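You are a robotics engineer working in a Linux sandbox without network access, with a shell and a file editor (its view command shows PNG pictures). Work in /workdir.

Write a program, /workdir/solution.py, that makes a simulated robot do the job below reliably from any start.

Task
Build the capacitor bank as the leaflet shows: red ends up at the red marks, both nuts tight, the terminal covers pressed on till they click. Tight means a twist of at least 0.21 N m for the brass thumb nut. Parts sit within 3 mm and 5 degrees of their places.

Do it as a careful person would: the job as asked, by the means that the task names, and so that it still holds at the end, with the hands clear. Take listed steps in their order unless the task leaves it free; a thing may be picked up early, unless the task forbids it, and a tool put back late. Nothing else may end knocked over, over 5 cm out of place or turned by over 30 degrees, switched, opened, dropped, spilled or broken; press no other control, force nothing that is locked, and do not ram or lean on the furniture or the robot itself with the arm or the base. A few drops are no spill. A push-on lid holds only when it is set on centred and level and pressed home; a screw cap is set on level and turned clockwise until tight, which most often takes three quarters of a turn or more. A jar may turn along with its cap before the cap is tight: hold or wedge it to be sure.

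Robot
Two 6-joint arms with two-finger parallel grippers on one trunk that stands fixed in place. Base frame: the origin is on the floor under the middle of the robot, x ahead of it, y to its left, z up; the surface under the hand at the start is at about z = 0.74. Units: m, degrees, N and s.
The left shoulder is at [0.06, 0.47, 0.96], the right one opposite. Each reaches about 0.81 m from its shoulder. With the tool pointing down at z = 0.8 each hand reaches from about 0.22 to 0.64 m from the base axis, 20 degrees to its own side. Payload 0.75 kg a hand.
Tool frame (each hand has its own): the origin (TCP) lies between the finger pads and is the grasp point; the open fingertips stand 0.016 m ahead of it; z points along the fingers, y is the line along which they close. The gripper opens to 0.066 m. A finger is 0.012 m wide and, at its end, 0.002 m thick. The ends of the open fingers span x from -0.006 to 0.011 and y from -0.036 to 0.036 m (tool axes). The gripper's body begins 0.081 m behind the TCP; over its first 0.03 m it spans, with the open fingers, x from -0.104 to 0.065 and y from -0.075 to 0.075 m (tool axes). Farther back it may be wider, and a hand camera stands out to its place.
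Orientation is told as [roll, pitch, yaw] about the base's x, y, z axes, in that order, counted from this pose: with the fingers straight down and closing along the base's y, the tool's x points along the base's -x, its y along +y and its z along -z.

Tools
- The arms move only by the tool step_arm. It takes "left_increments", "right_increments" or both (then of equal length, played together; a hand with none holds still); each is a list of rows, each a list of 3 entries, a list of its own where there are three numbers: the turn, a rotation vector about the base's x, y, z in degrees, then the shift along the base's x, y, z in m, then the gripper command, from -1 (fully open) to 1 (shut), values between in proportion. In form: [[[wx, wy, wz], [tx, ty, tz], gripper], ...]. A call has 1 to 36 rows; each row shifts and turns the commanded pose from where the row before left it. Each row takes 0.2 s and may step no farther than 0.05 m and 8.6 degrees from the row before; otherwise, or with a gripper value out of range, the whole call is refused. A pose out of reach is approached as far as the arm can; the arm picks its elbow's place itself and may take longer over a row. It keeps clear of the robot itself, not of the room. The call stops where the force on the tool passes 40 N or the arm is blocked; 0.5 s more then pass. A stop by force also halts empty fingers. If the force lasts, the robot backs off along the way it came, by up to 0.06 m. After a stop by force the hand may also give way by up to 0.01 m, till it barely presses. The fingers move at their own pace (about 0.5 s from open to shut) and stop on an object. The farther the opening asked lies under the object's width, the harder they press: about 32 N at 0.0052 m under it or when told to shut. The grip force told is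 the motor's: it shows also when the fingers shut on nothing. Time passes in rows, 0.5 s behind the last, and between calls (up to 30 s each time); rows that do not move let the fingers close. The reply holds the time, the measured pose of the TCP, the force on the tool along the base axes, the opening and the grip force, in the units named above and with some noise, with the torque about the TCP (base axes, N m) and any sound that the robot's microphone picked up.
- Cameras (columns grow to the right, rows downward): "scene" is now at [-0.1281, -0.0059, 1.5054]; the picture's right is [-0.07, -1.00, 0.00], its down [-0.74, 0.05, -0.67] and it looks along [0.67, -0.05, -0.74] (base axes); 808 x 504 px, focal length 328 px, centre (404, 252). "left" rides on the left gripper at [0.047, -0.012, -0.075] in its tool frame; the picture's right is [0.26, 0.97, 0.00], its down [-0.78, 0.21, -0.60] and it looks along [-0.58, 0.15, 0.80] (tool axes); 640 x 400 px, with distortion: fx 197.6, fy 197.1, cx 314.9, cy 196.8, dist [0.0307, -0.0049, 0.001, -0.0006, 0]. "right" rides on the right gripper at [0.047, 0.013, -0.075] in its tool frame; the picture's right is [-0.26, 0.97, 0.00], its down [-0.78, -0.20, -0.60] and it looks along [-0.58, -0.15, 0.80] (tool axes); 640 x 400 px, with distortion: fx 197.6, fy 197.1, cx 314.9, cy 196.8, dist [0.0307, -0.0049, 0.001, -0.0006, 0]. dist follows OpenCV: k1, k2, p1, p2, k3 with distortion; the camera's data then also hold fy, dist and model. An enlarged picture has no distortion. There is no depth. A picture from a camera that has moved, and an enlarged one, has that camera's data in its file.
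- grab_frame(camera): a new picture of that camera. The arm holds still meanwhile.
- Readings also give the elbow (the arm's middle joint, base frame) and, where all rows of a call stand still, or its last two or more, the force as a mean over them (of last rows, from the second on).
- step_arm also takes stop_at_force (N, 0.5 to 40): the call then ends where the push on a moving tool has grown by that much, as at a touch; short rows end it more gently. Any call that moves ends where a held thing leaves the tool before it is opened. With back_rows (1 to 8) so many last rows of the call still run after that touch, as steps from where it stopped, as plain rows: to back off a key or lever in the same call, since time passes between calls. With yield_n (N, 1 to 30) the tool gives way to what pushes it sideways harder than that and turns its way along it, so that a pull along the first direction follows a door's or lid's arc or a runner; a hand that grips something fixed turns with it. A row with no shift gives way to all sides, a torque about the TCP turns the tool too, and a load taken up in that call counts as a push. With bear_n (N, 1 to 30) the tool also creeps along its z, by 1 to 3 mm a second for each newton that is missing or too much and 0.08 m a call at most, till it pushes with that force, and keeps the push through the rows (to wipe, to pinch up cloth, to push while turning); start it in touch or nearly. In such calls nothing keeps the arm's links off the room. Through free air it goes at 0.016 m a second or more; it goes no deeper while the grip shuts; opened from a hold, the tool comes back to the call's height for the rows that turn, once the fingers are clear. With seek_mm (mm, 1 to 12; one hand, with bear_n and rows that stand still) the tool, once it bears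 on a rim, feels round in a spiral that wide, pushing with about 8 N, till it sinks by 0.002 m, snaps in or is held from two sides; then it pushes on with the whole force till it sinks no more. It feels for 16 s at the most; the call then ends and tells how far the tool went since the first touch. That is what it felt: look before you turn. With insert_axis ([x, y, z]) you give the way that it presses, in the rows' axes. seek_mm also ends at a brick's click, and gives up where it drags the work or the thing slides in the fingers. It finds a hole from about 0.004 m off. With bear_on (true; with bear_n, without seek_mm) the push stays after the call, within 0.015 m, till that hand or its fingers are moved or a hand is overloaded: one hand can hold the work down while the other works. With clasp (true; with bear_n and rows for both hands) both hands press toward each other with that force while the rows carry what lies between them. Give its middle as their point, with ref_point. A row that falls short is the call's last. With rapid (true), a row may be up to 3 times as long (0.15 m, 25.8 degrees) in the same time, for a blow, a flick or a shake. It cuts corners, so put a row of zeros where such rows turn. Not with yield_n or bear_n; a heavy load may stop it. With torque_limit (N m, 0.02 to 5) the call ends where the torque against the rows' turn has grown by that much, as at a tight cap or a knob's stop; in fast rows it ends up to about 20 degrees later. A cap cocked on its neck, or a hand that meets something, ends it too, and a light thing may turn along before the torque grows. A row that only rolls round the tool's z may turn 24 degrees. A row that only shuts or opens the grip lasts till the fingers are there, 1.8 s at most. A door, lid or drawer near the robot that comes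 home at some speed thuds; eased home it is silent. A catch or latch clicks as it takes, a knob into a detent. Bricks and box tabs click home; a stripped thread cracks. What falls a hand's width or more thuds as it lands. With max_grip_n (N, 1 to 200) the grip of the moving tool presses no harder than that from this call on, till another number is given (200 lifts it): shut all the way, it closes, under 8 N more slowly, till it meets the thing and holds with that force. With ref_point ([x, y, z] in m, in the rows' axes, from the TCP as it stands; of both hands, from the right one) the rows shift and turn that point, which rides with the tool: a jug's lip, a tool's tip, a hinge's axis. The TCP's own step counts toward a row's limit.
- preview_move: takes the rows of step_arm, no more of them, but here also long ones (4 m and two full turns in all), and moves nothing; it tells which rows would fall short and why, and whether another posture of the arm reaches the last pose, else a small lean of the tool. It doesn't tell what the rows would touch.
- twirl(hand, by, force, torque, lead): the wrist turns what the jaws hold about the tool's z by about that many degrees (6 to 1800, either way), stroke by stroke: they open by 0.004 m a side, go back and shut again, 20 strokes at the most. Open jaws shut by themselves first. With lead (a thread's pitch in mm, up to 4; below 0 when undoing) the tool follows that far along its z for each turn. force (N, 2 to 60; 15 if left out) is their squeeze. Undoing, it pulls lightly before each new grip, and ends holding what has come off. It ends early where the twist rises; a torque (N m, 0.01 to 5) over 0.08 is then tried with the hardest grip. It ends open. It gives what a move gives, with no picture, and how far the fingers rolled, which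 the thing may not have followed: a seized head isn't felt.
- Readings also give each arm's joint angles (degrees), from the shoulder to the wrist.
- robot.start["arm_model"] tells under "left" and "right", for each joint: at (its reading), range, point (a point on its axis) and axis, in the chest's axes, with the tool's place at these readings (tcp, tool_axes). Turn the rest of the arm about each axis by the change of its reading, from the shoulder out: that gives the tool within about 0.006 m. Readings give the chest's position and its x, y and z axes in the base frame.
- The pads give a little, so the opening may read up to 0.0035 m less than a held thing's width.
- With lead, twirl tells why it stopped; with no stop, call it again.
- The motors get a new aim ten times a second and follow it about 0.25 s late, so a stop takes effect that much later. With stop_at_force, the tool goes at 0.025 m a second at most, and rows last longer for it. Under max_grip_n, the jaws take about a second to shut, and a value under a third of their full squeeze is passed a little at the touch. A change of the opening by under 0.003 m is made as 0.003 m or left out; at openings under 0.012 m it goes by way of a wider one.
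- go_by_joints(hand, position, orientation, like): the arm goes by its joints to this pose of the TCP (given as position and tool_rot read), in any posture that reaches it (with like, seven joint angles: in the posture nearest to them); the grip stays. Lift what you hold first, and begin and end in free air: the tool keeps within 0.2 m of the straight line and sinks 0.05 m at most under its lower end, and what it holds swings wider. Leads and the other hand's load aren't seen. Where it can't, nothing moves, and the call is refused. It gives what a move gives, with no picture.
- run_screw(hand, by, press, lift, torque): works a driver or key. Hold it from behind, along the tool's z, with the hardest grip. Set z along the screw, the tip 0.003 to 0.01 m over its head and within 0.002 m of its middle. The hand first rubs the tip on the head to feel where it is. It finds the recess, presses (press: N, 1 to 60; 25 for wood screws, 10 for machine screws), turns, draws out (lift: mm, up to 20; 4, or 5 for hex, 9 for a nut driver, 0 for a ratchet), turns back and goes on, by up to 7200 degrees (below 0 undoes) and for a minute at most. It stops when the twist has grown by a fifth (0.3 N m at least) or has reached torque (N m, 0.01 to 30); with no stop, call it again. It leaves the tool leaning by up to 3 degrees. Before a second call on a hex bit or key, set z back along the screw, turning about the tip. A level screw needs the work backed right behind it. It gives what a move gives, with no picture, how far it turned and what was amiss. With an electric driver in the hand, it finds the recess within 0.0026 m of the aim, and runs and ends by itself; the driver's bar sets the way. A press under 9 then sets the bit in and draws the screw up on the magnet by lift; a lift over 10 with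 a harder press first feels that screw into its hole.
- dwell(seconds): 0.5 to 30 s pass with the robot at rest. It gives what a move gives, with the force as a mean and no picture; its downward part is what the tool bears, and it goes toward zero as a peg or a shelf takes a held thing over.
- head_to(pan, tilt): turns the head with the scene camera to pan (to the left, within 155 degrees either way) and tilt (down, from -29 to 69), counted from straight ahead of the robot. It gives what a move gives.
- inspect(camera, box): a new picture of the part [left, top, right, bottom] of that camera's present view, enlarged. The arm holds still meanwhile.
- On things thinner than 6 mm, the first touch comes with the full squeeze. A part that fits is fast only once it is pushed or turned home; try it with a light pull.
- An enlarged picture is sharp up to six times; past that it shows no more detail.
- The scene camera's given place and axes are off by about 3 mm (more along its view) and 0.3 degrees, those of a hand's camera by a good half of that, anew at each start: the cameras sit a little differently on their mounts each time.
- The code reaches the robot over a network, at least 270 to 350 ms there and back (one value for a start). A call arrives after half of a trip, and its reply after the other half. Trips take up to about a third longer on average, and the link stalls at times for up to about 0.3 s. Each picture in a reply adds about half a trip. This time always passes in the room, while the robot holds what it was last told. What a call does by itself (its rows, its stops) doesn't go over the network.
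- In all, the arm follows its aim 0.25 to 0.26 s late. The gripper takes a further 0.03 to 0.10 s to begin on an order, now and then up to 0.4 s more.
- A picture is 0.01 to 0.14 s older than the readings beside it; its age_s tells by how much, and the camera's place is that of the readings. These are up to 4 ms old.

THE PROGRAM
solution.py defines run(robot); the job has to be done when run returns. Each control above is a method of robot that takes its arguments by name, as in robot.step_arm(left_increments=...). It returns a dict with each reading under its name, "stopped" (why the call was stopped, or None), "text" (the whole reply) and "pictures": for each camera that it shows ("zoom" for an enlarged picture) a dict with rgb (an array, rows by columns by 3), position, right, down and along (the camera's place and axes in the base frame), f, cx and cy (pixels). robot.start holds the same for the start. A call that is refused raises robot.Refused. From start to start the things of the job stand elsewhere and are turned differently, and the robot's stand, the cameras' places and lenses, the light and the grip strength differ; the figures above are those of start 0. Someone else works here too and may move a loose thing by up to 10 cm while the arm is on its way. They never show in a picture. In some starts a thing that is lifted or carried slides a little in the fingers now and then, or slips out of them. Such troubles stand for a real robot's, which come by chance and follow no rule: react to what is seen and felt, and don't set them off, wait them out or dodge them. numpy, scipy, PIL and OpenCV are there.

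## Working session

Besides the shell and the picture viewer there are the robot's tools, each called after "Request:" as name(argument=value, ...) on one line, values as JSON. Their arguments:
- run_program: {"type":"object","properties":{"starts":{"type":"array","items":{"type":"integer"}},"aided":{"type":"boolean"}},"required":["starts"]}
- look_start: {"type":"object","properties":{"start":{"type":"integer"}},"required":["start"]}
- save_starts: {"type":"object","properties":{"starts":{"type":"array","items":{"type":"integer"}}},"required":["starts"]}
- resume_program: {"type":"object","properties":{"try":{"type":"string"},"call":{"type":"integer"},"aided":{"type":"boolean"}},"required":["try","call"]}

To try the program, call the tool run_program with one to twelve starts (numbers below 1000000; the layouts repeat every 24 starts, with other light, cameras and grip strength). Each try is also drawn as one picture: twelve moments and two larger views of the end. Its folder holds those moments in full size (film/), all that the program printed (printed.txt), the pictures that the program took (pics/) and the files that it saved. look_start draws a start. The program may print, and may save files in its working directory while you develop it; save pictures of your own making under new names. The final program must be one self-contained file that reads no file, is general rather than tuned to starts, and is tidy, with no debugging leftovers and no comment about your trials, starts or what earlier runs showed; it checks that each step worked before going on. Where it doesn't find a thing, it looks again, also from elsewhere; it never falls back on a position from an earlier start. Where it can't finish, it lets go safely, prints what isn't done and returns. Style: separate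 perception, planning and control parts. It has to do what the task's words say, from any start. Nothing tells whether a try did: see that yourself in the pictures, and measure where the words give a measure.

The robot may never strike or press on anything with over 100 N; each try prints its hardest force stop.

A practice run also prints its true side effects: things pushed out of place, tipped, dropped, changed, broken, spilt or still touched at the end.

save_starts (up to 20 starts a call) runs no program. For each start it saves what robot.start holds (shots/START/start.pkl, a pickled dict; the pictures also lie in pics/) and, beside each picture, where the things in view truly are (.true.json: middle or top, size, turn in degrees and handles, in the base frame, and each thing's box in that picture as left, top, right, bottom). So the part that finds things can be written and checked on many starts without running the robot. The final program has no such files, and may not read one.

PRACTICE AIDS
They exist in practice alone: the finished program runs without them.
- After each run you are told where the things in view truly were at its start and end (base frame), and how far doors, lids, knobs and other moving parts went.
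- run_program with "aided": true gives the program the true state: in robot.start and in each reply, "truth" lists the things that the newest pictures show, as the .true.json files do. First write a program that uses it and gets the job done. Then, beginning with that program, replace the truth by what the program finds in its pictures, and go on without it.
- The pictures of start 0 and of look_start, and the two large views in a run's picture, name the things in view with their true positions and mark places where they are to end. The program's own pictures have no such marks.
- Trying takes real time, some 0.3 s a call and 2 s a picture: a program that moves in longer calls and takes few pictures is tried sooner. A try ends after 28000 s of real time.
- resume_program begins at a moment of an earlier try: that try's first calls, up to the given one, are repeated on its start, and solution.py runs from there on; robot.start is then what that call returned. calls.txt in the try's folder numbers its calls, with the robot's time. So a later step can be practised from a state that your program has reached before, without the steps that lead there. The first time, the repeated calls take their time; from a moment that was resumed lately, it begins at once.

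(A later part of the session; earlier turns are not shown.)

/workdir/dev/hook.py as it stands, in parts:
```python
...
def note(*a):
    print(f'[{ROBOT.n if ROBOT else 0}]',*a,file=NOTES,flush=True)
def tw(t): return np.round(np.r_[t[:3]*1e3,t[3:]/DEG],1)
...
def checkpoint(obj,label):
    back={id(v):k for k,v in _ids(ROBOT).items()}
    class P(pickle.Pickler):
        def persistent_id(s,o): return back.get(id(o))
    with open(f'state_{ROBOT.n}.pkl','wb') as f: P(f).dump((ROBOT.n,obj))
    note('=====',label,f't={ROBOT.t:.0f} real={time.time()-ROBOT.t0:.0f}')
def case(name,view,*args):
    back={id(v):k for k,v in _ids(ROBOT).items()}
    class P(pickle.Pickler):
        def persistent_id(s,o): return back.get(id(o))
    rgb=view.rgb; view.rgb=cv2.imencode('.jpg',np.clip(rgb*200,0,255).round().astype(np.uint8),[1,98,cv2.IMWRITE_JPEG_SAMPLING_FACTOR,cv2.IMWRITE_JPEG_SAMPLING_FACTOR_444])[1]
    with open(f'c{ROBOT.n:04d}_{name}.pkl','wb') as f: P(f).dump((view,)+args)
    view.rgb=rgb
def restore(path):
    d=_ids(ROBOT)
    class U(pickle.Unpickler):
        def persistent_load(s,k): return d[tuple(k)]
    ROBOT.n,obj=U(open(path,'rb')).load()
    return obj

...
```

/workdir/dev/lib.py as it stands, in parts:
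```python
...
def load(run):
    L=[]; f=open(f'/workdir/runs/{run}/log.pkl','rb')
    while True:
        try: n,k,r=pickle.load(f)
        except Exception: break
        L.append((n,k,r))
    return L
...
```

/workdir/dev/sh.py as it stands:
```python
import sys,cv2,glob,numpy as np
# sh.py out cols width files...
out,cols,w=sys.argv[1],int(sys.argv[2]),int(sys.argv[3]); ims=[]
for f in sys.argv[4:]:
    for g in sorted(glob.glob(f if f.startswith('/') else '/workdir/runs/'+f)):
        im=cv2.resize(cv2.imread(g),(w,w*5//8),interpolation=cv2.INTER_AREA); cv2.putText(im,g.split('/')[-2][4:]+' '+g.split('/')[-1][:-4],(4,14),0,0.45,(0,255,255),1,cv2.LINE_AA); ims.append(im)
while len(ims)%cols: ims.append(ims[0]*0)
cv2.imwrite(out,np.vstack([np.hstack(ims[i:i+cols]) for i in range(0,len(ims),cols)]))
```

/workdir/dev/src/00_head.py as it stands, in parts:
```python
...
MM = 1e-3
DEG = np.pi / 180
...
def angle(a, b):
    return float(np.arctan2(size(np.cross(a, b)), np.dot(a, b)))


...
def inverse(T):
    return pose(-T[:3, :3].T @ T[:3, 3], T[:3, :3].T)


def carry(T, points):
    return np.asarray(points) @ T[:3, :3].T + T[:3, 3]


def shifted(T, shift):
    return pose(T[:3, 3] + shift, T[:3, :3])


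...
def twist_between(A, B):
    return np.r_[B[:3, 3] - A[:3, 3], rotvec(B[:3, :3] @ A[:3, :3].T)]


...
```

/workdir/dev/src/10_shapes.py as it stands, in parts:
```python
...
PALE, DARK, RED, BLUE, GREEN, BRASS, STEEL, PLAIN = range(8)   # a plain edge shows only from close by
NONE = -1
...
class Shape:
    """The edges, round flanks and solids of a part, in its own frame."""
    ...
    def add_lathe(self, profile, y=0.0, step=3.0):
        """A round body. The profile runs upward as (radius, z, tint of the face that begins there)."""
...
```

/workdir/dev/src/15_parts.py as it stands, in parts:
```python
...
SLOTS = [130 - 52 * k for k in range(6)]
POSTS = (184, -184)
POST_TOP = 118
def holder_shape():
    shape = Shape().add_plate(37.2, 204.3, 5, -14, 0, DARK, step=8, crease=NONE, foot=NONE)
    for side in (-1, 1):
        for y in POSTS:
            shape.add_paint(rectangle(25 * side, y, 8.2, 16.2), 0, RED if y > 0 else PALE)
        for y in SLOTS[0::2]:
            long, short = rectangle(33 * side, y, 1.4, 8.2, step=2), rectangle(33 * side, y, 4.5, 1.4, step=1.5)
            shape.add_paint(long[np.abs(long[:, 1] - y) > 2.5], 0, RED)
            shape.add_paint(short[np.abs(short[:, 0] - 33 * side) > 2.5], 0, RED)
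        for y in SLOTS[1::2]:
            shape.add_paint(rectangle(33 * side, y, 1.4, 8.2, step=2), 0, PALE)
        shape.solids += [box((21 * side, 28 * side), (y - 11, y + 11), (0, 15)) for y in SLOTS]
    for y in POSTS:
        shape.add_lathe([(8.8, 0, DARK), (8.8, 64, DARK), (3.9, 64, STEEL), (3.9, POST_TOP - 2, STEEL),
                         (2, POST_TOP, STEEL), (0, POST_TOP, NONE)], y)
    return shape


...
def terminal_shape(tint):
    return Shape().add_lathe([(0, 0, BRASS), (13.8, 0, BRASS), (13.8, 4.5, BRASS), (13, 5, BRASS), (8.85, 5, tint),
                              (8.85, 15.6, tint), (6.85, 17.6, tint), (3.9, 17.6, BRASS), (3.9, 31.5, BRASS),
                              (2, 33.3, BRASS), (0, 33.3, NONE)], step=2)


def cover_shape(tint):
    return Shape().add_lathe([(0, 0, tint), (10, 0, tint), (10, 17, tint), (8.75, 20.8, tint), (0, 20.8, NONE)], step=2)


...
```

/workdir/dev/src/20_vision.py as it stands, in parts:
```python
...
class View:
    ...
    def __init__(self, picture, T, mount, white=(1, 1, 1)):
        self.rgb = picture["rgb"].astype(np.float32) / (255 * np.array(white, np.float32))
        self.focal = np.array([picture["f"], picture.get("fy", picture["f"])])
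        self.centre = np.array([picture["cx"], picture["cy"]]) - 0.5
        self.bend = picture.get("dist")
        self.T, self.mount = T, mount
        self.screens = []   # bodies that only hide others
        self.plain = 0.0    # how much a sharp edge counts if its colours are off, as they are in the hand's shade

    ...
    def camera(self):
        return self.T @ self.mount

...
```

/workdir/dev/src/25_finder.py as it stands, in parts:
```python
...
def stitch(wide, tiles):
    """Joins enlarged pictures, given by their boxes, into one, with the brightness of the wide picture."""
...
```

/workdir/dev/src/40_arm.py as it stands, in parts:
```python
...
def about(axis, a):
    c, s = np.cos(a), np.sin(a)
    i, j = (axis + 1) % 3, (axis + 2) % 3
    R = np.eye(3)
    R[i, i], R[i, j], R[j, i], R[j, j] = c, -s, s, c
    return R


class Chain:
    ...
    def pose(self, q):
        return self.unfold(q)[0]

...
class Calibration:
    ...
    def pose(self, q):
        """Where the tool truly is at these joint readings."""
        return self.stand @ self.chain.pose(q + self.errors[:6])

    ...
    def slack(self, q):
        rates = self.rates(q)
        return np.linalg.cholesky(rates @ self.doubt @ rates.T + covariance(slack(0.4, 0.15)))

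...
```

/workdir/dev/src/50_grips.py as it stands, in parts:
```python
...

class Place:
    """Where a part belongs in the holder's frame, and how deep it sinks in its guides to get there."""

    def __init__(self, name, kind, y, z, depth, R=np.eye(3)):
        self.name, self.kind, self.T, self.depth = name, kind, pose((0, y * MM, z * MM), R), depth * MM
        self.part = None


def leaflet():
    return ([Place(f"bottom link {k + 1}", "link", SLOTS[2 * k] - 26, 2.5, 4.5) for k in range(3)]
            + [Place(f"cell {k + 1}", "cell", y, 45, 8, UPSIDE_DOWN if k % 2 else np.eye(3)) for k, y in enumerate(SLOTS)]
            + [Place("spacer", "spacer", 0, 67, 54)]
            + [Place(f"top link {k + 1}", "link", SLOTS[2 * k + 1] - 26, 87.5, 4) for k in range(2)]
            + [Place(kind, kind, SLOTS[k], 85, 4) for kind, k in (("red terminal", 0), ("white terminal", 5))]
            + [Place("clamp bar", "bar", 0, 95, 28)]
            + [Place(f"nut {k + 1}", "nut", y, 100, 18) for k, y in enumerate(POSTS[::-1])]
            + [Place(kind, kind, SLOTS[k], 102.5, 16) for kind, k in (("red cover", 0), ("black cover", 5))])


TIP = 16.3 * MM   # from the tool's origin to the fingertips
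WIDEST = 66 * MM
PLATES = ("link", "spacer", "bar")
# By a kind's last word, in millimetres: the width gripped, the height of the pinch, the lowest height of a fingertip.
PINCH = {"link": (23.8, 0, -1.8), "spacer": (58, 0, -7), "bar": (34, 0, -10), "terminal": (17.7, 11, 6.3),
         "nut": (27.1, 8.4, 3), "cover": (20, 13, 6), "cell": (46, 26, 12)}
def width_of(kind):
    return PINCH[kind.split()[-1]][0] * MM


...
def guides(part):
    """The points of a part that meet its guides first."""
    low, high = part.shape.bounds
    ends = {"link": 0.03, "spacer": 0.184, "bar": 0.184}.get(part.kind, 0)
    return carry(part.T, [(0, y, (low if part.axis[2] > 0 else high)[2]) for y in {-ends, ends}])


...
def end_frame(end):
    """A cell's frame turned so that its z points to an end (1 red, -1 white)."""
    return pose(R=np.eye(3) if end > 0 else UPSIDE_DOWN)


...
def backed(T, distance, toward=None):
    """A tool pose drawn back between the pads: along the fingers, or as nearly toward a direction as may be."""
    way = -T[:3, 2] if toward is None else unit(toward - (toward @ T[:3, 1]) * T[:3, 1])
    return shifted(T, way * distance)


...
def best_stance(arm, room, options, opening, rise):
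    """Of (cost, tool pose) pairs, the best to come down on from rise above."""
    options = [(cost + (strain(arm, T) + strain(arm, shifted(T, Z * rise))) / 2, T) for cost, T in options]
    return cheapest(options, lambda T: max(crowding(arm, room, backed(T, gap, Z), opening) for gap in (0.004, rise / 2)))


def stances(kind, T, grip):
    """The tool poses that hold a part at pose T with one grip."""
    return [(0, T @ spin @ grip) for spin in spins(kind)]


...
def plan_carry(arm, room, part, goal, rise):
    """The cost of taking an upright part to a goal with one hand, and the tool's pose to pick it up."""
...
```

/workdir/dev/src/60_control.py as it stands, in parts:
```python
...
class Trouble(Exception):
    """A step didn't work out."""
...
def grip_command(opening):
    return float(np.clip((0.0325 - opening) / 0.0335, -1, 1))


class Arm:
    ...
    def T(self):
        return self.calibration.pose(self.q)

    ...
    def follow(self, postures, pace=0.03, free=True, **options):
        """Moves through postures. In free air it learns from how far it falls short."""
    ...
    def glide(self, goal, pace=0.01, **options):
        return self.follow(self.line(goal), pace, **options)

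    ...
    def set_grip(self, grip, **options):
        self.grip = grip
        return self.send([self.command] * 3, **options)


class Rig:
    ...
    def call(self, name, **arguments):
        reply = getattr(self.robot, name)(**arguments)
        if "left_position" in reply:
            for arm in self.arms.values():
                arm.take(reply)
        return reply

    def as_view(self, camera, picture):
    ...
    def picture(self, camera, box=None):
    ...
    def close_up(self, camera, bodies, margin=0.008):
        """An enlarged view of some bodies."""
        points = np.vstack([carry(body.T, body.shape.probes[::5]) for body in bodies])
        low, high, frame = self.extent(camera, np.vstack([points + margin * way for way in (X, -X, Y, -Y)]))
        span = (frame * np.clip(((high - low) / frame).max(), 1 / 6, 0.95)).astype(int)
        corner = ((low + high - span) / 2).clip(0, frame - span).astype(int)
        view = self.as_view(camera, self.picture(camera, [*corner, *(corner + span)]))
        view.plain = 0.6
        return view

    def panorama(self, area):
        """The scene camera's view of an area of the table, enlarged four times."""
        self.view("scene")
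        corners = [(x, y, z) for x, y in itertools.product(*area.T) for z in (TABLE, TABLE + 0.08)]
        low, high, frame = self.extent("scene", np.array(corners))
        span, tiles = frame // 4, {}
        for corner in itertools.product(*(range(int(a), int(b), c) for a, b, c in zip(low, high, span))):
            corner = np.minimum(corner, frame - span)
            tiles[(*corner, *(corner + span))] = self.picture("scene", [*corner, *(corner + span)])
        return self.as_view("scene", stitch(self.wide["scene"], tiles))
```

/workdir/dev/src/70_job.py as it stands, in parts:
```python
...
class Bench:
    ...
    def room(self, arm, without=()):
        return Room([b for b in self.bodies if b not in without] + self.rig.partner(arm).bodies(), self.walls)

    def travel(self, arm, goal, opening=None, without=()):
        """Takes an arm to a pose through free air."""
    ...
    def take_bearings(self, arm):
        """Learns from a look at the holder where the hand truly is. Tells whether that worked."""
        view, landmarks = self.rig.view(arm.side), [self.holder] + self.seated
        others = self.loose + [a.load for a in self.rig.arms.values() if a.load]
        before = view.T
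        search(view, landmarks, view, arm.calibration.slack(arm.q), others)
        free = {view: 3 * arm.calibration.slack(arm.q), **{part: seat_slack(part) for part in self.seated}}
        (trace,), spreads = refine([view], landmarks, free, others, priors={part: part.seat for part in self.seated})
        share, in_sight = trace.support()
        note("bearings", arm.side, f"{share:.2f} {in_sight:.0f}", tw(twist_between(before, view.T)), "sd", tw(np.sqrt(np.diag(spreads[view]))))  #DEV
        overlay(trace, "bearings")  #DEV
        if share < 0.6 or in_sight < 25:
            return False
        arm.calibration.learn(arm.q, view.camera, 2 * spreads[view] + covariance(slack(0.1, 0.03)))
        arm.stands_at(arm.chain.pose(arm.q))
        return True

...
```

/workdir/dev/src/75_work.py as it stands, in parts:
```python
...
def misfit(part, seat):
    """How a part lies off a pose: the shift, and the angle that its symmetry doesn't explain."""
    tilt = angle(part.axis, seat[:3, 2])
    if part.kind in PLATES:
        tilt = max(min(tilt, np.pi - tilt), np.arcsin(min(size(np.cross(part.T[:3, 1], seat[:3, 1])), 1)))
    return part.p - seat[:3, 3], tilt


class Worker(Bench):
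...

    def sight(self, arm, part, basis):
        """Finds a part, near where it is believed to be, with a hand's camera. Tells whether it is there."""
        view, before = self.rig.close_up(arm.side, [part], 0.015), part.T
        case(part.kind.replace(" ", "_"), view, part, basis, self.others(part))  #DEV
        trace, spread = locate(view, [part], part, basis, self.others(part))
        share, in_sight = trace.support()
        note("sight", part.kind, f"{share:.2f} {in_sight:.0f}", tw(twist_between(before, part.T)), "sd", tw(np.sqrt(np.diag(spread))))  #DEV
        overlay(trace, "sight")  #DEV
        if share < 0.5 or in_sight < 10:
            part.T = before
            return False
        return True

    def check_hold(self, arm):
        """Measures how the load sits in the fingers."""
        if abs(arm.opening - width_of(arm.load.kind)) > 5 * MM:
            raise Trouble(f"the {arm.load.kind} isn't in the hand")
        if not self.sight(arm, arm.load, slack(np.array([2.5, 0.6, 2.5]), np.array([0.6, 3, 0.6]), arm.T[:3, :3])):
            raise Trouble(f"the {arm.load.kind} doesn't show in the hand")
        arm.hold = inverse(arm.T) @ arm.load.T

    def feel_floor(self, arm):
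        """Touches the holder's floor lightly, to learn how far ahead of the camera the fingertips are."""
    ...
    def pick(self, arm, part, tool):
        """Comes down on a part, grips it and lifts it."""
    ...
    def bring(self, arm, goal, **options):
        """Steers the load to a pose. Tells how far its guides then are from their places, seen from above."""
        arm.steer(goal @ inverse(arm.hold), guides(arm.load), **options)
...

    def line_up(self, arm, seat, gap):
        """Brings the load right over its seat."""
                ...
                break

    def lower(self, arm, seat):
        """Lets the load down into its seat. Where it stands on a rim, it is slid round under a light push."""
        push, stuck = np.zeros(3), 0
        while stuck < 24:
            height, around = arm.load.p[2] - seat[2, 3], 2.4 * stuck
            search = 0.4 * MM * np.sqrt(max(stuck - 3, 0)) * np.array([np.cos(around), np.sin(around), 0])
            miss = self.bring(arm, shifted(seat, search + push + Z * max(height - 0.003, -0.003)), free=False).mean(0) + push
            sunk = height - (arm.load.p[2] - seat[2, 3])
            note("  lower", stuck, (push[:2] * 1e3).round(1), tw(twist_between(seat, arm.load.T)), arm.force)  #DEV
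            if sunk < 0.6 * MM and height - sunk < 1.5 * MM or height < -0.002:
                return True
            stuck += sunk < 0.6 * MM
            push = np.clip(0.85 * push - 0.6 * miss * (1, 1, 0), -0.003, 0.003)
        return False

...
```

```bash
cd /workdir/dev; python3 sh.py /tmp/a.jpg 3 560 '019_start1/o0538*' '019_start1/o0555*' '019_start1/o0556*' '019_start1/o0571*' '019_start1/o0572*' '019_start1/o0606*' '019_start1/o0619*' '019_start1/o0620*' '019_start1/o0634*' '019_start1/o0645*' '019_start1/o0662*' '019_start1/o0663*'; python3 fitlathe.py '019_start1/c*red_terminal.pkl' 14;  python3 fitlathe.py '019_start1/c*white_terminal.pkl' 14
```

```text
median 0.39 median 0.19 median 0.18 median 0.17 median 0.16 median 0.16 median 0.16 median 0.15 
n 7
radii ['2.0->2.99±0.01', '3.9->3.97±0.01', '6.8->7.21±0.03', '8.8->8.94±0.01', '8.9->9.04±0.02', '13.0->13.47±0.02', '13.8->14.00±0.00']
z ['0.0->0.00±0.00', '4.5->4.53±0.03', '5.0->5.03±0.03', '15.6->15.55±0.04', '17.6->17.52±0.05', '31.5->31.42±0.06', '33.3->33.08±0.05']
median 0.26 median 0.24 median 0.19 median 0.18 median 0.17 median 0.16 median 0.16 median 0.16 
n 7
radii ['2.0->2.97±0.01', '3.9->3.98±0.01', '6.8->7.39±0.02', '8.8->8.96±0.01', '8.9->9.08±0.02', '13.0->13.51±0.01', '13.8->14.00±0.00']
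z ['0.0->0.00±0.00', '4.5->4.54±0.06', '5.0->5.17±0.06', '15.6->15.58±0.10', '17.6->17.61±0.11', '31.5->31.43±0.14', '33.3->33.11±0.15']
```

View /tmp/a.jpg

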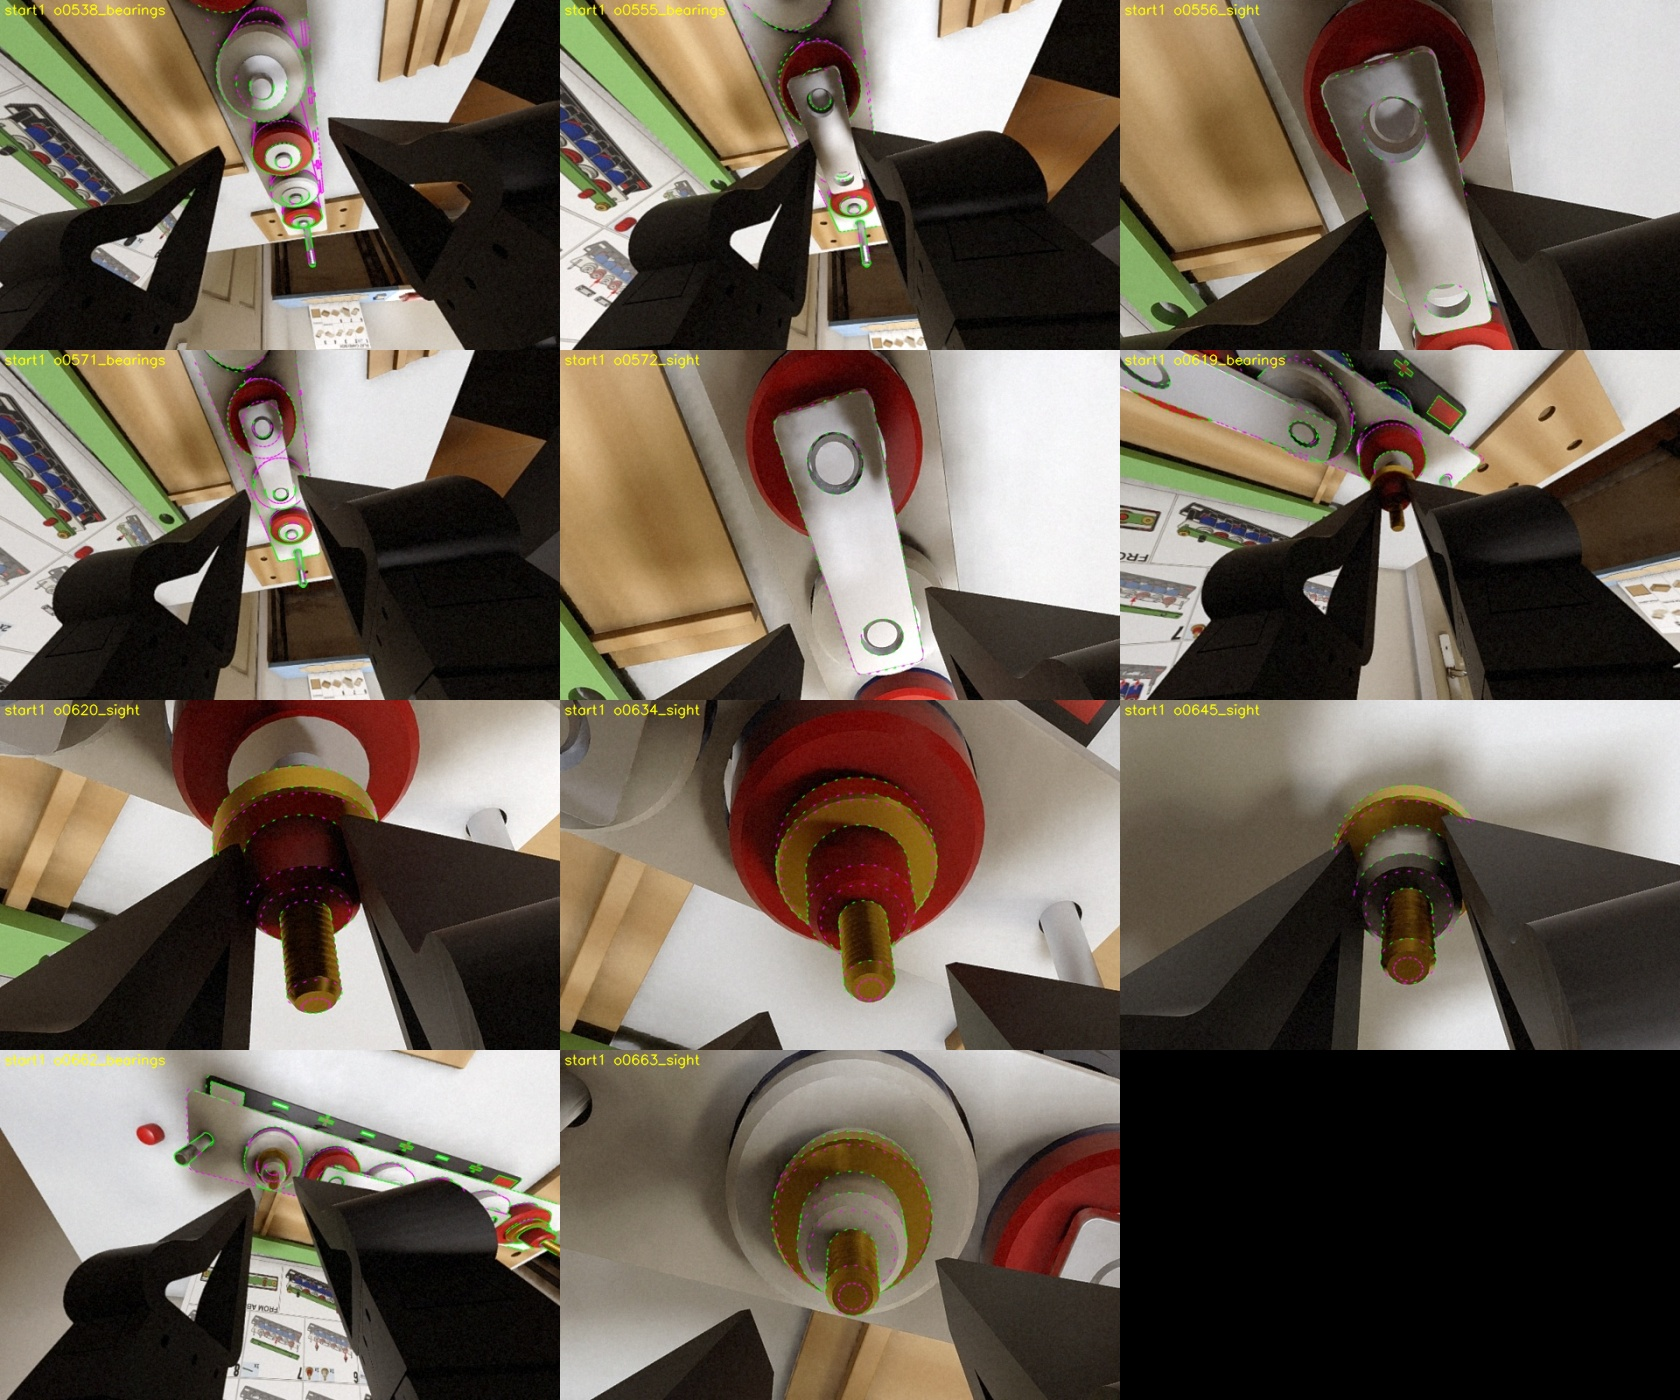

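```bash
cd /workdir/dev; for r in 014_start1 014_start4; do ./nt $r | grep -E "lower|held" | cut -c1-62; done | paste - - - ; ./nt 019_start1 "===== top link 1 put" | sed '/===== clamp bar t/q' | grep -E "lower|=====.*put|sight|bearings" | cut -c1-62 | paste - - -
```

```text
[70] lower 0 [0 0] [0.8 1 4 0.2 -0.3 0.1] [-15.4 -15.3 5.7]	[71] lower 1 [-0.5 -0.6] [-0.6 0.1 1.5 0.2 -0.2 0.1] [22.9 23 	[72] lower 1 [-0.1 -0.6] [0 0.3 1.7 0.3 -0.4 0] [-8.8 -9.1 7.9
[73] lower 2 [-0.1 -0.7] [0.2 0 1.5 0.3 -0.4 0] [-8.4 -8.3 6.8	[74] lower 3 [-0.2 -0.6] [0.3 0 1.4 0.3 -0.4 0] [-9.2 -8.1 7.6	[76] held at [0 0.4 1.7 2.5 -0.3 -0.2]
[111] lower 0 [0 0] [-0.4 -1 4.1 0 0 -0.1] [-16.9 -15.1 6.4]	[112] lower 1 [0.2 0.6] [-0.2 -1 2.3 0 0.1 -0.1] [-14.9 -12.5 	[113] lower 1 [0.3 1.1] [-0.1 -0.7 0.1 -0.1 0.1 0] [-17.8 -15.
[114] lower 1 [0.4 1.3] [0.3 0.2 0.2 0 0 0] [-17.6 -16.7 6.2]	[116] held at [0.4 0.6 -0.2 -0.1 0 0]	[141] lower 0 [0 0] [0.3 0.2 2.9 0.1 0 0] [-6.2 -4.4 4.7]
[142] lower 0 [-0.2 -0.1] [0.3 0.3 0.7 0.1 0 0] [-4.1 -3.7 6.8	[143] lower 0 [-0.3 -0.2] [1.3 0.5 -0.2 0.3 -0.2 0] [11.3 6.8 	[144] lower 0 [-1 -0.5] [1.2 0.5 -0.2 0.3 -0.3 0] [-2.4 -2.5 9
[146] held at [0.6 0.8 -0.3 -0.3 -0.4 -0.1]	[73] lower 0 [0 0] [0.7 0.3 4.7 0.1 -0.3 0.1] [-7 -5.9 5.3]	[74] lower 0 [-0.4 -0.2] [0.3 0.4 3.5 0.1 -0.1 0.1] [-4.3 -4.5
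[75] lower 0 [-0.5 -0.4] [0 -0.4 1.5 0.1 -0.2 0.1] [7 7.1 4.1]	[76] lower 0 [-0.4 -0.1] [0.8 0.3 1.3 -0.1 0.1 0.3] [-5.7 -7.5	[78] held at [0.7 0.7 0.2 -0.6 -0.1 -0.1]
[113] lower 0 [0 0] [-0.7 -0.3 4.1 0 -0.1 0.2] [1.6 0.6 4.5]	[114] lower 0 [0.4 0.2] [-0.3 -0.4 1.2 -0.2 0 0.2] [-14.4 -16.	[115] lower 0 [0.5 0.4] [-0.5 -0.2 -0.2 -0.2 0 0.2] [-14.2 -14
[116] lower 0 [0.7 0.4] [-0.2 0 -0.5 -0.1 0.1 0.2] [-14.6 -13.	[118] held at [0 0.5 -0.2 0.1 0.1 0.2]	[145] lower 0 [0 0] [-0.7 -0.7 0.7 0 -0.3 -0.2] [-7.9 -6.7 4.3
[146] lower 0 [0.4 0.4] [0.7 0.4 0.1 0 -0.3 -0.1] [-14.4 -11.3	[147] lower 0 [-0.1 0.2] [0.8 0.3 0 0 -0.3 -0.1] [7 4.5 13.8]	[149] held at [0.9 0.8 -0.2 -0.1 -0.4 -0.1]
[550] ===== top link 1 put t=1016 real=510	[552] bearings right 0.56 249 [-0.2 -0.4 0.1 -0.1 -0.6 0]	[553] sight link 0.85 123 [0 -0.1 0.2 -0.3 0.1 -0.3]
[555] bearings right 0.55 279 [-0.8 -0.4 -0.8 0 -1 -0.2]	[556] sight link 0.87 121 [-0.1 0 0 0 -0.6 0.1]	[563] lower 0 [0 0] [-0.2 -0.1 5 -0.2 -0.1 -0.2] [-10.1 -9.4 0
[564] lower 0 [0.1 0.1] [-0.7 -0.6 1.2 -0.4 0.2 -0.2] [-16.3 -	[565] lower 0 [0.5 0.5] [-0.3 -0.3 1 -0.4 0.2 -0.2] [-17 -16.1	[566] bearings right 0.57 273 [-0.4 0.2 -0.8 0.1 -1.8 -0.2]
[567] sight link 0.92 121 [0 0.1 -0.2 -0.3 -0.1 0.1]	[571] bearings right 0.44 375 [-0.5 -0.3 0.2 -0.1 -0.6 -0.1]	[572] sight link 0.70 144 [-0.2 0 -1.1 -0.2 -0.3 0]
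[574] bearings right 0.82 149 [0.3 0.5 0 0.1 -0.1 -0.2]	[575] sight link 0.92 144 [0.6 -2.4 0.2 -0.1 0.1 0.4]	[577] sight link 0.97 144 [-0.2 0.1 0.1 -0.1 0.2 0]
[583] sight link 0.93 123 [0 -0.2 -0.6 -0.1 -0.8 0]	[583] ===== top link 2 put t=1066 real=563	[585] bearings right 0.63 363 [-0.8 -0.6 0.2 -0.1 -0.7 0]
[586] sight link 0.93 123 [-0.1 -0.4 0.9 -1.1 0.1 0]	[588] bearings right 0.62 355 [-0.6 -0.4 0.2 0 -0.5 0]	[589] sight link 0.85 122 [-0.3 -0.6 1.1 -0.8 0.2 -0.2]
[592] lower 0 [0 0] [-0.1 -0.1 3.7 0.2 -0.1 0.1] [4.9 2.3 6.1]	[593] lower 0 [0.1 0] [-0.3 -0.1 2.2 0.1 0.1 0.1] [-6.7 -5.6 4	[594] lower 0 [0.3 0.1] [0.9 -0.1 1.6 0.1 -0.2 0.1] [-7.7 -6.2
[595] lower 1 [-0.3 0.1] [0.9 -0.1 1.4 0.1 -0.2 0.1] [-6.4 -4.	[596] bearings right 0.59 358 [-0.2 -0.2 -0.1 0 0.2 -0.1]	[597] sight link 0.88 123 [0.1 0.4 -0.5 -1.1 -0.3 0.1]
[601] bearings right 0.50 468 [-1.2 0.3 0.1 -0.1 -0.5 -0.1]	[602] sight link 0.77 134 [-0.7 -0.8 -0.4 -0.1 -0.7 1.1]	[604] bearings right 0.00 0 [0 0 0 0 0 0]
[605] sight red terminal 0.81 309 [-0.7 -0.9 0.2 -0.2 -0.5 0.6	[607] sight red terminal 0.81 304 [-0.1 0.5 0.1 0 -0.1 -0.1]	[614] sight red terminal 0.73 214 [-0.3 0 -0.7 -0.2 0.4 0]
[614] ===== red terminal put t=1110 real=631	[616] bearings right 0.63 431 [-0.3 -0.5 -0.5 0 0.4 -0.2]	[617] sight red terminal 0.78 213 [0.1 -0.1 0 0 0 0]
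[619] bearings right 0.61 422 [0.2 0.3 -0.4 -0.1 0.1 0.1]	[620] sight red terminal 0.79 213 [-0.2 -0.2 0.1 -0.6 0.8 0]	[626] lower 0 [0 0] [-1.2 -1.2 0.7 -0.5 0.3 -0.2] [-10.1 -12 1
[627] lower 0 [0.7 0.7] [-1.1 -1.1 0.7 -0.5 0.3 -0.2] [-6.9 -7	[628] bearings right 0.58 395 [0.7 0.4 -0.1 -0.2 0.3 0]	[629] sight red terminal 0.73 215 [0.2 0.2 -0.1 0.7 -1.1 0]
[633] bearings right 0.60 434 [1.3 -0.1 -0.1 0 0.5 -0.1]	[634] sight red terminal 0.79 308 [0.3 0.3 1 0.4 -0.1 0]	[636] bearings right 0.00 0 [0 0 0 0 0 0]
[637] sight white terminal 0.83 313 [-1.2 -0.6 0.3 -0.1 -0.3 3	[639] sight white terminal 0.81 307 [-0.2 0 -0.1 0 -0.3 -0.2]	[645] sight white terminal 0.76 216 [0.4 0.1 -0.1 0 0.1 0]
[645] ===== white terminal put t=1155 real=694	[647] bearings right 0.72 530 [0.4 0.5 0 0.1 0.1 0]	[648] sight white terminal 0.79 218 [0.1 -0.1 -0.1 -0.1 -0.1 0
[650] bearings right 0.70 526 [0.2 -0.1 -0.1 0 0.1 0]	[651] sight white terminal 0.82 216 [0 0 -0.1 0.1 0 0]	[654] lower 0 [0 0] [0.8 0.5 2.8 0.3 -0.1 0.3] [-1 -0.5 3.2]
[655] lower 0 [-0.5 -0.3] [0.2 0.4 0.5 0.3 -0.1 0.2] [3.1 1.3 	[656] lower 0 [-0.5 -0.5] [0.5 0.5 0.3 0.4 -0.2 0.2] [-5.4 -2.	[657] bearings right 0.64 543 [-0.2 0.1 0 0 0 0]
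[658] sight white terminal 0.82 218 [0 0 0 -0.1 0.2 0]	[662] bearings right 0.71 544 [-0.1 -0.1 0.1 0 0 0]	[663] sight white terminal 0.82 309 [-0.8 -0.4 1 -0.4 0 0.2]
```

```bash
cd /workdir/dev; python3 - <<'P'
p='src/15_parts.py'; s=open(p).read()
a=s.index('''    return Shape().add_lathe([(0, 0, BRASS), (13.8'''); b=s.index('def cover_shape')
s=s[:a]+'''    return Shape().add_lathe([(0, 0, BRASS), (14, 0, BRASS), (14, 4.5, BRASS), (13.5, 5, BRASS), (9, 5, tint),
                              (9, 15.5, tint), (7.4, 17.5, tint), (4, 17.5, BRASS), (4, 31.5, BRASS),
                              (3, 33, BRASS), (0, 33, NONE)], step=2)


'''+s[b:]
s=s.replace('''[(8.8, 0, DARK), (8.8, 64, DARK), (3.9, 64, STEEL), (3.9, POST_TOP - 2, STEEL),
                         (2, POST_TOP, STEEL)''','''[(9, 0, DARK), (9, 64, DARK), (4, 64, STEEL), (4, POST_TOP - 1.5, STEEL),
                         (3, POST_TOP, STEEL)''')
open(p,'w').write(s)

p='src/50_grips.py'; s=open(p).read()
a=s.index('class Place'); b=s.index('TIP = ')
s=s[:a]+'''class Place:
    """Where a part belongs in the holder's frame, how deep it sinks in its guides, and the places it is slipped over."""

    def __init__(self, name, kind, y, z, depth, over=(), R=np.eye(3)):
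        self.name, self.kind, self.T, self.depth = name, kind, pose((0, y * MM, z * MM), R), depth * MM
        self.over, self.part = over, None


def leaflet():
    cells = [Place(f"cell {k + 1}", "cell", y, 45, 8, R=end_frame((-1) ** k)[:3, :3]) for k, y in enumerate(SLOTS)]
    red, white = (Place(kind, kind, SLOTS[k], 85, 4.5, [cells[k]]) for kind, k in (("red terminal", 0), ("white terminal", 5)))
    return [*(Place(f"bottom link {k + 1}", "link", SLOTS[2 * k] - 26, 2.5, 4.5) for k in range(3)),
            *cells,
            Place("spacer", "spacer", 0, 67, 54),
            *(Place(f"top link {k // 2 + 1}", "link", SLOTS[k] - 26, 87.5, 4.5, cells[k:k + 2]) for k in (1, 3)),
            red, white,
            Place("clamp bar", "bar", 0, 95, 28),
            *(Place(f"nut {k + 1}", "nut", y, 100, 18) for k, y in enumerate(POSTS[::-1])),
            Place("red cover", "red cover", SLOTS[0], 102.5, 16, [red]),
            Place("black cover", "black cover", SLOTS[5], 102.5, 16, [white])]


'''+s[b:]
s=s.replace('"terminal": (17.7, 11, 6.3)','"terminal": (18, 11, 6.3)')
open(p,'w').write(s)

p='src/60_control.py'; s=open(p).read()
s=s.replace('''        view = self.as_view(camera, self.picture(camera, [*corner, *(corner + span)]))
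        view.plain = 0.6
        return view
''','''        return self.as_view(camera, self.picture(camera, [*corner, *(corner + span)]))
''')
s=s.replace('''        return self.as_view("scene", stitch(self.wide["scene"], tiles))''','''        view = self.as_view("scene", stitch(self.wide["scene"], tiles))
        view.plain = 0.0
        return view''')
open(p,'w').write(s)
p='src/20_vision.py'; s=open(p).read()
s=s.replace("self.plain = 0.0    #","self.plain = 0.6    #")
open(p,'w').write(s)

p='src/70_job.py'; s=open(p).read()
s=s.replace('''        before = view.T
''','''        before = view.T
        case("bearings", view, landmarks, arm.calibration.slack(arm.q), others)  #DEV
''')
open(p,'w').write(s)

p='src/75_work.py'; s=open(p).read()
s=s.replace('''    def sight(self, arm, part, basis):
        """Finds a part, near where it is believed to be, with a hand's camera. Tells whether it is there."""
        view, before = self.rig.close_up(arm.side, [part], 0.015), part.T''','''    def sight(self, camera, part, basis):
        """Finds a part near where it is believed to be. Tells whether it is there."""
        view, before = self.rig.close_up(camera, [part], 0.015), part.T''')
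s=s.replace('note("sight", part.kind,','note("sight", camera, part.kind,')
s=s.replace("self.sight(arm, ","self.sight(arm.side, ")
s=s.replace('''        arm.hold = inverse(arm.T) @ arm.load.T

''','''        if arm.load.kind in ("spacer", "bar"):
            self.sight("scene", arm.load, slack(np.array([0.5, 3, 0.5]), np.array([0.3, 0.2, 0.15]), arm.load.T[:3, :3]))
        arm.hold = inverse(arm.T) @ arm.load.T

    def look(self, arm):
        self.take_bearings(arm)
        self.check_hold(arm)

''',1)
a=s.index('    def lower')
s=s[:a]+'''    def sink(self, arm, seat, floor):
        """Lets the load down, giving way to its guides, to a height over its seat or till it sinks no more."""
        press, aside = 0.003, np.zeros(3)
        while press < 0.007:
            height = arm.load.p[2] - seat[2, 3]
            if height < floor:
                break
            miss = self.bring(arm, shifted(seat, aside + Z * max(height - press, -0.003)), free=False)
            sunk = height - (arm.load.p[2] - seat[2, 3])
            note("  sink", round(press * 1e3, 1), (aside[:2] * 1e3).round(1), tw(twist_between(seat, arm.load.T)))  #DEV
            if sunk > 0.6 * MM:
                press = 0.003
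            elif height - sunk < 1.2 * MM:
                break
            else:
                press, aside = press + 0.0012, aside + 0.7 * miss.mean(0) * (1, 1, 0)

    def seat_for(self, place):
        """The pose for a place's part, shifted by the play of the parts that it is slipped over."""
        goal = self.holder.T @ place.T
        plays = [carry(under.part.T @ inverse(under.part.seat), goal[:3, 3]) - goal[:3, 3] + under.part.seat[:3, 3]
                 - carry(self.holder.T, under.T[:3, 3]) for under in place.over]
        return shifted(goal, np.mean(plays, 0) * (1, 1, 0)) if plays else goal

    def hover(self, arm, place):
        """Carries the load to just above its guides. Gives its pose in the seat."""
        kind = place.kind
        _, tool = best_stance(arm, self.room(arm), stances(kind, self.seat_for(place), inverse(arm.hold)),
                              width_of(kind) + 0.006, place.depth + 0.02)
        if tool is None:
            raise Trouble(f"no way to put in the {place.name}")
        seat = tool @ arm.hold
        self.travel(arm, shifted(tool, Z * (place.depth + 0.025)))
        for gap in (0.012, 0.005):
            self.look(arm)
            seat = pose(self.seat_for(place)[:3, 3], seat[:3, :3])
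            miss = self.bring(arm, shifted(seat, Z * (place.depth + gap)))
            note("  bring", gap, (miss * 1e3).round(1).ravel())  #DEV
        return seat

    def insert(self, arm, place, seat, rest=0.0):
        """Lets the load down to a height over its seat. Where it catches on a rim, it is lifted and tried a little aside."""
        for attempt in range(8):
            aim = shifted(seat, about(2, 2.4 * attempt) @ X * 0.8 * MM * np.sqrt(attempt))
            self.line_up(arm, aim, place.depth + 0.002)
            for floor in ([place.depth - 0.01] if place.depth - rest > 0.02 else []) + [rest - 0.002]:
                self.sink(arm, aim, floor)
                self.look(arm)
                shift, tilt = misfit(arm.load, seat)
                note("held at", tw(twist_between(seat, arm.load.T)))  #DEV
                if shift[2] > max(floor, rest) + 2 * MM or tilt > (1.2 if place.kind in ("spacer", "bar") else 4) * DEG:
                    break
            else:
                return
            arm.glide(shifted(arm.T, Z * (place.depth + 0.007 - shift[2])), free=False)
            self.look(arm)
        raise Trouble(f"the {place.name} doesn't go in")

    def let_go(self, arm):
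        """Opens the fingers a little and draws them away."""
        part, arm.load = arm.load, None
        arm.follow([arm.q], free=False)
        arm.set_grip(grip_command(width_of(part.kind) + 0.007))
        arm.glide(backed(arm.T, 0.048 if part.kind == "cell" else 0.035, Z))

    def put(self, arm, place):
        part, seat = arm.load, self.hover(arm, place)
        self.insert(arm, place, seat)
        self.let_go(arm)
        part.seat, place.part = seat, part
        self.seated.append(part)
        self.take_bearings(arm)
        self.sight(arm.side, part, slack(1.5, 1.5))
        note("seated at", tw(twist_between(seat, part.T)), "trim", arm.trim.ravel() / DEG)  #DEV
'''
open(p,'w').write(s)
P
cat > exp10.py <<'P'
def job(robot):
    B=restore('/workdir/runs/019_start1/state_720.pkl'); rig=B.rig; arm=rig.right
    old=B.places; B.places=leaflet()
    for a,b in zip(old,B.places): b.part=a.part
    bar=old[14].part; bar.T=bar.seat
    place=B.places[15]; goal=B.holder.T@place.T
    (cost,tool),part=min(((plan_carry(arm,B.room(arm,[p]),p,goal,place.depth+0.02),p) for p in B.loose if p.kind==place.kind),key=lambda o:o[0][0])
    note('lean',angle(tool[:3,2],-Z)/DEG)
    B.pick(arm,part,tool); seat=B.hover(arm,place); B.seat=seat
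    B.line_up(arm,seat,place.depth+.002)
    checkpoint(B,'over')
    B.sink(arm,seat,0); B.look(arm); note('held',tw(twist_between(seat,part.T))); B.rig.close_up('scene',[part],0.03)
    checkpoint(B,'on')
    for by in (180,360,360):
        r=rig.call('twirl',hand='right',by=by,lead=1.25,torque=0.25); note(r['text'])
        arm.load=None; B.seated.append(part); part.seat=part.T; B.take_bearings(arm); B.seated.remove(part)
        B.sight('right',part,slack(2,2)); note('nut',tw(twist_between(seat,part.T)),'tool',tw(twist_between(seat@inverse(arm.hold),arm.T))); B.rig.close_up('scene',[part],0.03)
P
./build.sh exp10.py
```

```text
(no output)
```

Request:
resume_program(try="019_start1", call=720)

```text
start 1: the program ran to its end; ended at 1398 s after 42 calls; force stops 0; side effects: bank clamp is still touched; bank nut1 is still touched; picture: runs/020_start1/film.png
truly, at the start (base frame, m): capacitor cell middle [0.312, 0.274, 0.763], turned 149.0 degrees; capacitor cell middle [0.471, 0.228, 0.792], turned 74.0 degrees; capacitor cell middle [0.384, 0.044, 0.763], turned 109.0 degrees; capacitor cell middle [0.395, 0.152, 0.792], turned 102.0 degrees; capacitor cell middle [0.678, 0.145, 0.763], turned -29.0 degrees; capacitor cell middle [0.547, 0.228, 0.792], turned 130.0 degrees; link bar middle [0.329, -0.117, 0.756], turned 5.0 degrees; link bar middle [0.333, -0.168, 0.756], turned 2.0 degrees; link bar middle [0.337, -0.22, 0.756], turned 4.0 degrees; link bar middle [0.341, -0.272, 0.756], turned 6.0 degrees; link bar middle [0.344, -0.324, 0.756], turned 3.0 degrees; cell spacer middle [0.565, -0.13, 0.759], turned -93.0 degrees; clamp bar middle [0.642, -0.134, 0.761], turned -93.0 degrees; red terminal middle [0.665,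 -0.42, 0.756], turned -38.0 degrees; white terminal middle [0.575, -0.433, 0.756], turned 63.0 degrees; red terminal cover middle [0.505, -0.394, 0.751], turned 80.0 degrees
truly, at the end (base frame, m): capacitor cell middle [0.47, -0.052, 0.799], turned 150.0 degrees; capacitor cell middle [0.47, 0.001, 0.799], turned -124.0 degrees; capacitor cell middle [0.47, -0.156, 0.799], turned 150.0 degrees; capacitor cell middle [0.471, -0.104, 0.799], turned 28.0 degrees; capacitor cell middle [0.471, -0.259, 0.799], turned 149.0 degrees; capacitor cell middle [0.471, -0.207, 0.799], turned -172.0 degrees; link bar middle [0.47, -0.025, 0.756], turned 90.0 degrees; link bar middle [0.472, -0.233, 0.756], turned 90.0 degrees; link bar middle [0.471, -0.13, 0.756], turned 90.0 degrees; cell spacer middle [0.471, -0.129, 0.821], turned -90.0 degrees; clamp bar middle [0.47, -0.13, 0.849], turned -90.0 degrees; red terminal middle [0.47, 0.0, 0.855], turned -5.0 degrees; white terminal middle [0.471, -0.26, 0.855], turned 88.0 degrees; red terminal cover middle [0.505, -0.394, 0.751], turned 80.0 degrees; brass thumb nut middle [0.471, -0.314, 0.867], turned 150.0 degrees; black terminal cover middle [0.439, -0.492, 0.751], turned -120.0 degrees
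```

```bash
cd /workdir/dev; ./nt 020_start1 . | grep -vE "^(left_|right_(el|jo|fi|to)|chest|head|t:)" | cut -c1-220; ls ../runs/020_start1/pics | tail -12
```

```text
[720] lean 0.06375063081212622
[721] travel right 3 [1.2 0.8 1.3 0.3 0 0.1] q [6.29 20.8 114.6 -1.11 45.96 -3.33]
[722] bearings right 0.92 36 [-0.2 0.3 0.2 0.1 0 0]
[723] sight right nut 0.90 124 [0.1 0.5 0 0 0 0.6]
[724] down 0.018 [0.2 0.4 1.5 0.4 -0.1 -0.4]
[725] sight right nut 0.91 127 [0.1 -0.3 0 -0.1 0 0]
[726] down 0.007 [0.1 -0.1 0.4 -0.1 -0.1 0.2]
[727] down 0.002 [1 0.3 0.1 -0.1 -0.3 0.3]
[728] down 0 [0.5 0.2 0.3 -0.1 -0.1 0.1]
[729] grasp nut 26.4 [-8.7 -0.6 5.5] [0.6 0.1 0 -0.1 -0.1 0.1]
[731] sight right nut 0.85 110 [0.2 0 -0.2 0.5 -0.1 0]
[732] travel right 3 [-1.1 -2.9 0 0.1 0.5 -0.2] q [21.05 20.72 89.56 -2.06 71.69 5]
[733] bearings right 0.72 524 [-0.5 0.1 0.5 -0.1 0 -0.1]
[734] sight right nut 0.78 110 [0 0.1 0 0.3 0 0]
[735] bring 0.012 [-0.3 -1.3 -0.3]
[736] bearings right 0.74 474 [0.1 -0.2 0.4 -0.1 0 0]
[737] sight right nut 0.73 110 [0.3 0 -0.4 0 -0.4 0]
[738] bring 0.005 [-0.1 -0.8 0.5]
[739] line 0.020000000000000004 [-0.1 -0.1 -0.8] [-0.1 0.2 -0.1]
[739] ===== over t=1289 real=27
[740] sink 3.0 [0 0] [-0.2 -0.1 15.6 0 0.1 -0.1]
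[741] sink 3.0 [0 0] [-0.5 -0.2 12.6 0 0.1 -0.1]
[742] sink 3.0 [0 0] [-0.3 0.3 10 0.1 0.2 -0.1]
[743] sink 3.0 [0 0] [0.1 0 7 0.1 0 -0.3]
[744] sink 3.0 [0 0] [0.3 0 7 0.1 0 -0.3]
[745] sink 4.2 [0.2 0] [0.5 0 6.6 0.2 -0.1 -0.3]
[746] sink 5.4 [0.4 0] [0.5 0 6.6 0.2 -0.1 -0.2]
[747] sink 6.6 [0.5 0] [0.6 0 6.6 0.2 -0.2 -0.2]
[748] bearings right 0.78 449 [-0.5 0 0.5 0 -0.1 0]
[749] sight right nut 0.95 109 [-0.6 0 0.9 0.4 0.2 0]
[749] held [0 0 7.8 0.5 0 -0.1]
[750] ===== on t=1300 real=91
[751] ! twirl the grip shut on nothing ['fingers rolled: 151.0', 'strokes: 4', 'stopped: the grip shut on nothing']
[751] t: 1386.7
right_position: [0.4732, -0.3207, 0.8695]
right_force: [4.9, 1.3, 4.4]
right_mean force: [5.95, 1.44, 5.49]
right_ft_torque: [-0.14, 0.17, 0.03]
right_grip_width: 0.0336
fingers rolled: 151.0
strokes: 4
stopped: the grip shut on nothing
[752] bearings right 0.73 412 [0 0 0.3 0 0 0.1]
[753] sight right nut 0.56 100 [-6.2 2.4 0.3 4.8 -1.9 -0.1]
[753] nut [-3.1 -1 -2 3 4.1 -144.5] tool [1.1 -4.9 -2.1 -1.6 -1.3 -144.7]
[755] ! twirl the jaws are shut, and hold nothing ['fingers rolled: 0.0', 'strokes: 0', 'stopped: the jaws are shut, and hold nothing']
[755] t: 1391.2
right_position: [0.4729, -0.321, 0.8696]
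right_force: [1.0, 0.0, 4.4]
right_mean force: [1.67, 0.04, 4.24]
right_ft_torque: [-0.22, 0.01, 0.03]
right_grip_width: 0.0336
fingers rolled: 0.0
strokes: 0
stopped: the jaws are shut, and hold nothing
[756] bearings right 0.79 401 [0 0.1 0.2 0 0 0]
[757] sight right nut 0.52 99 [-0.1 0 0.1 0.3 1.3 0.2]
[757] nut [-3.3 -0.8 -1.9 1.6 5.1 -144.4] tool [1.2 -5.1 -2.2 -1.7 -1.3 -144.7]
[759] ! twirl the jaws are shut, and hold nothing ['fingers rolled: 0.0', 'strokes: 0', 'stopped: the jaws are shut, and hold nothing']
[759] t: 1395.4
right_position: [0.4729, -0.321, 0.8695]
right_force: [0.8, 0.4, 5.3]
right_mean force: [1.37, -0.16, 4.71]
right_ft_torque: [-0.13, -0.02, 0.03]
right_grip_width: 0.0336
fingers rolled: 0.0
strokes: 0
stopped: the jaws are shut, and hold nothing
[760] bearings right 0.78 401 [0.1 0 0.2 0 0.1 0]
[761] sight right nut 0.47 99 [-0.3 -0.4 -0.1 -2.1 0.1 0]
[761] nut [-3.2 -0.8 -2 1.9 5.2 -144.4] tool [1.1 -5.2 -2.1 -1.7 -1.3 -144.8]
816_right.json
816_right.png
817_zoom.json
817_zoom.png
818_zoom.json
818_zoom.png
820_right.json
820_right.png
821_zoom.json
821_zoom.png
822_zoom.json
822_zoom.png
```

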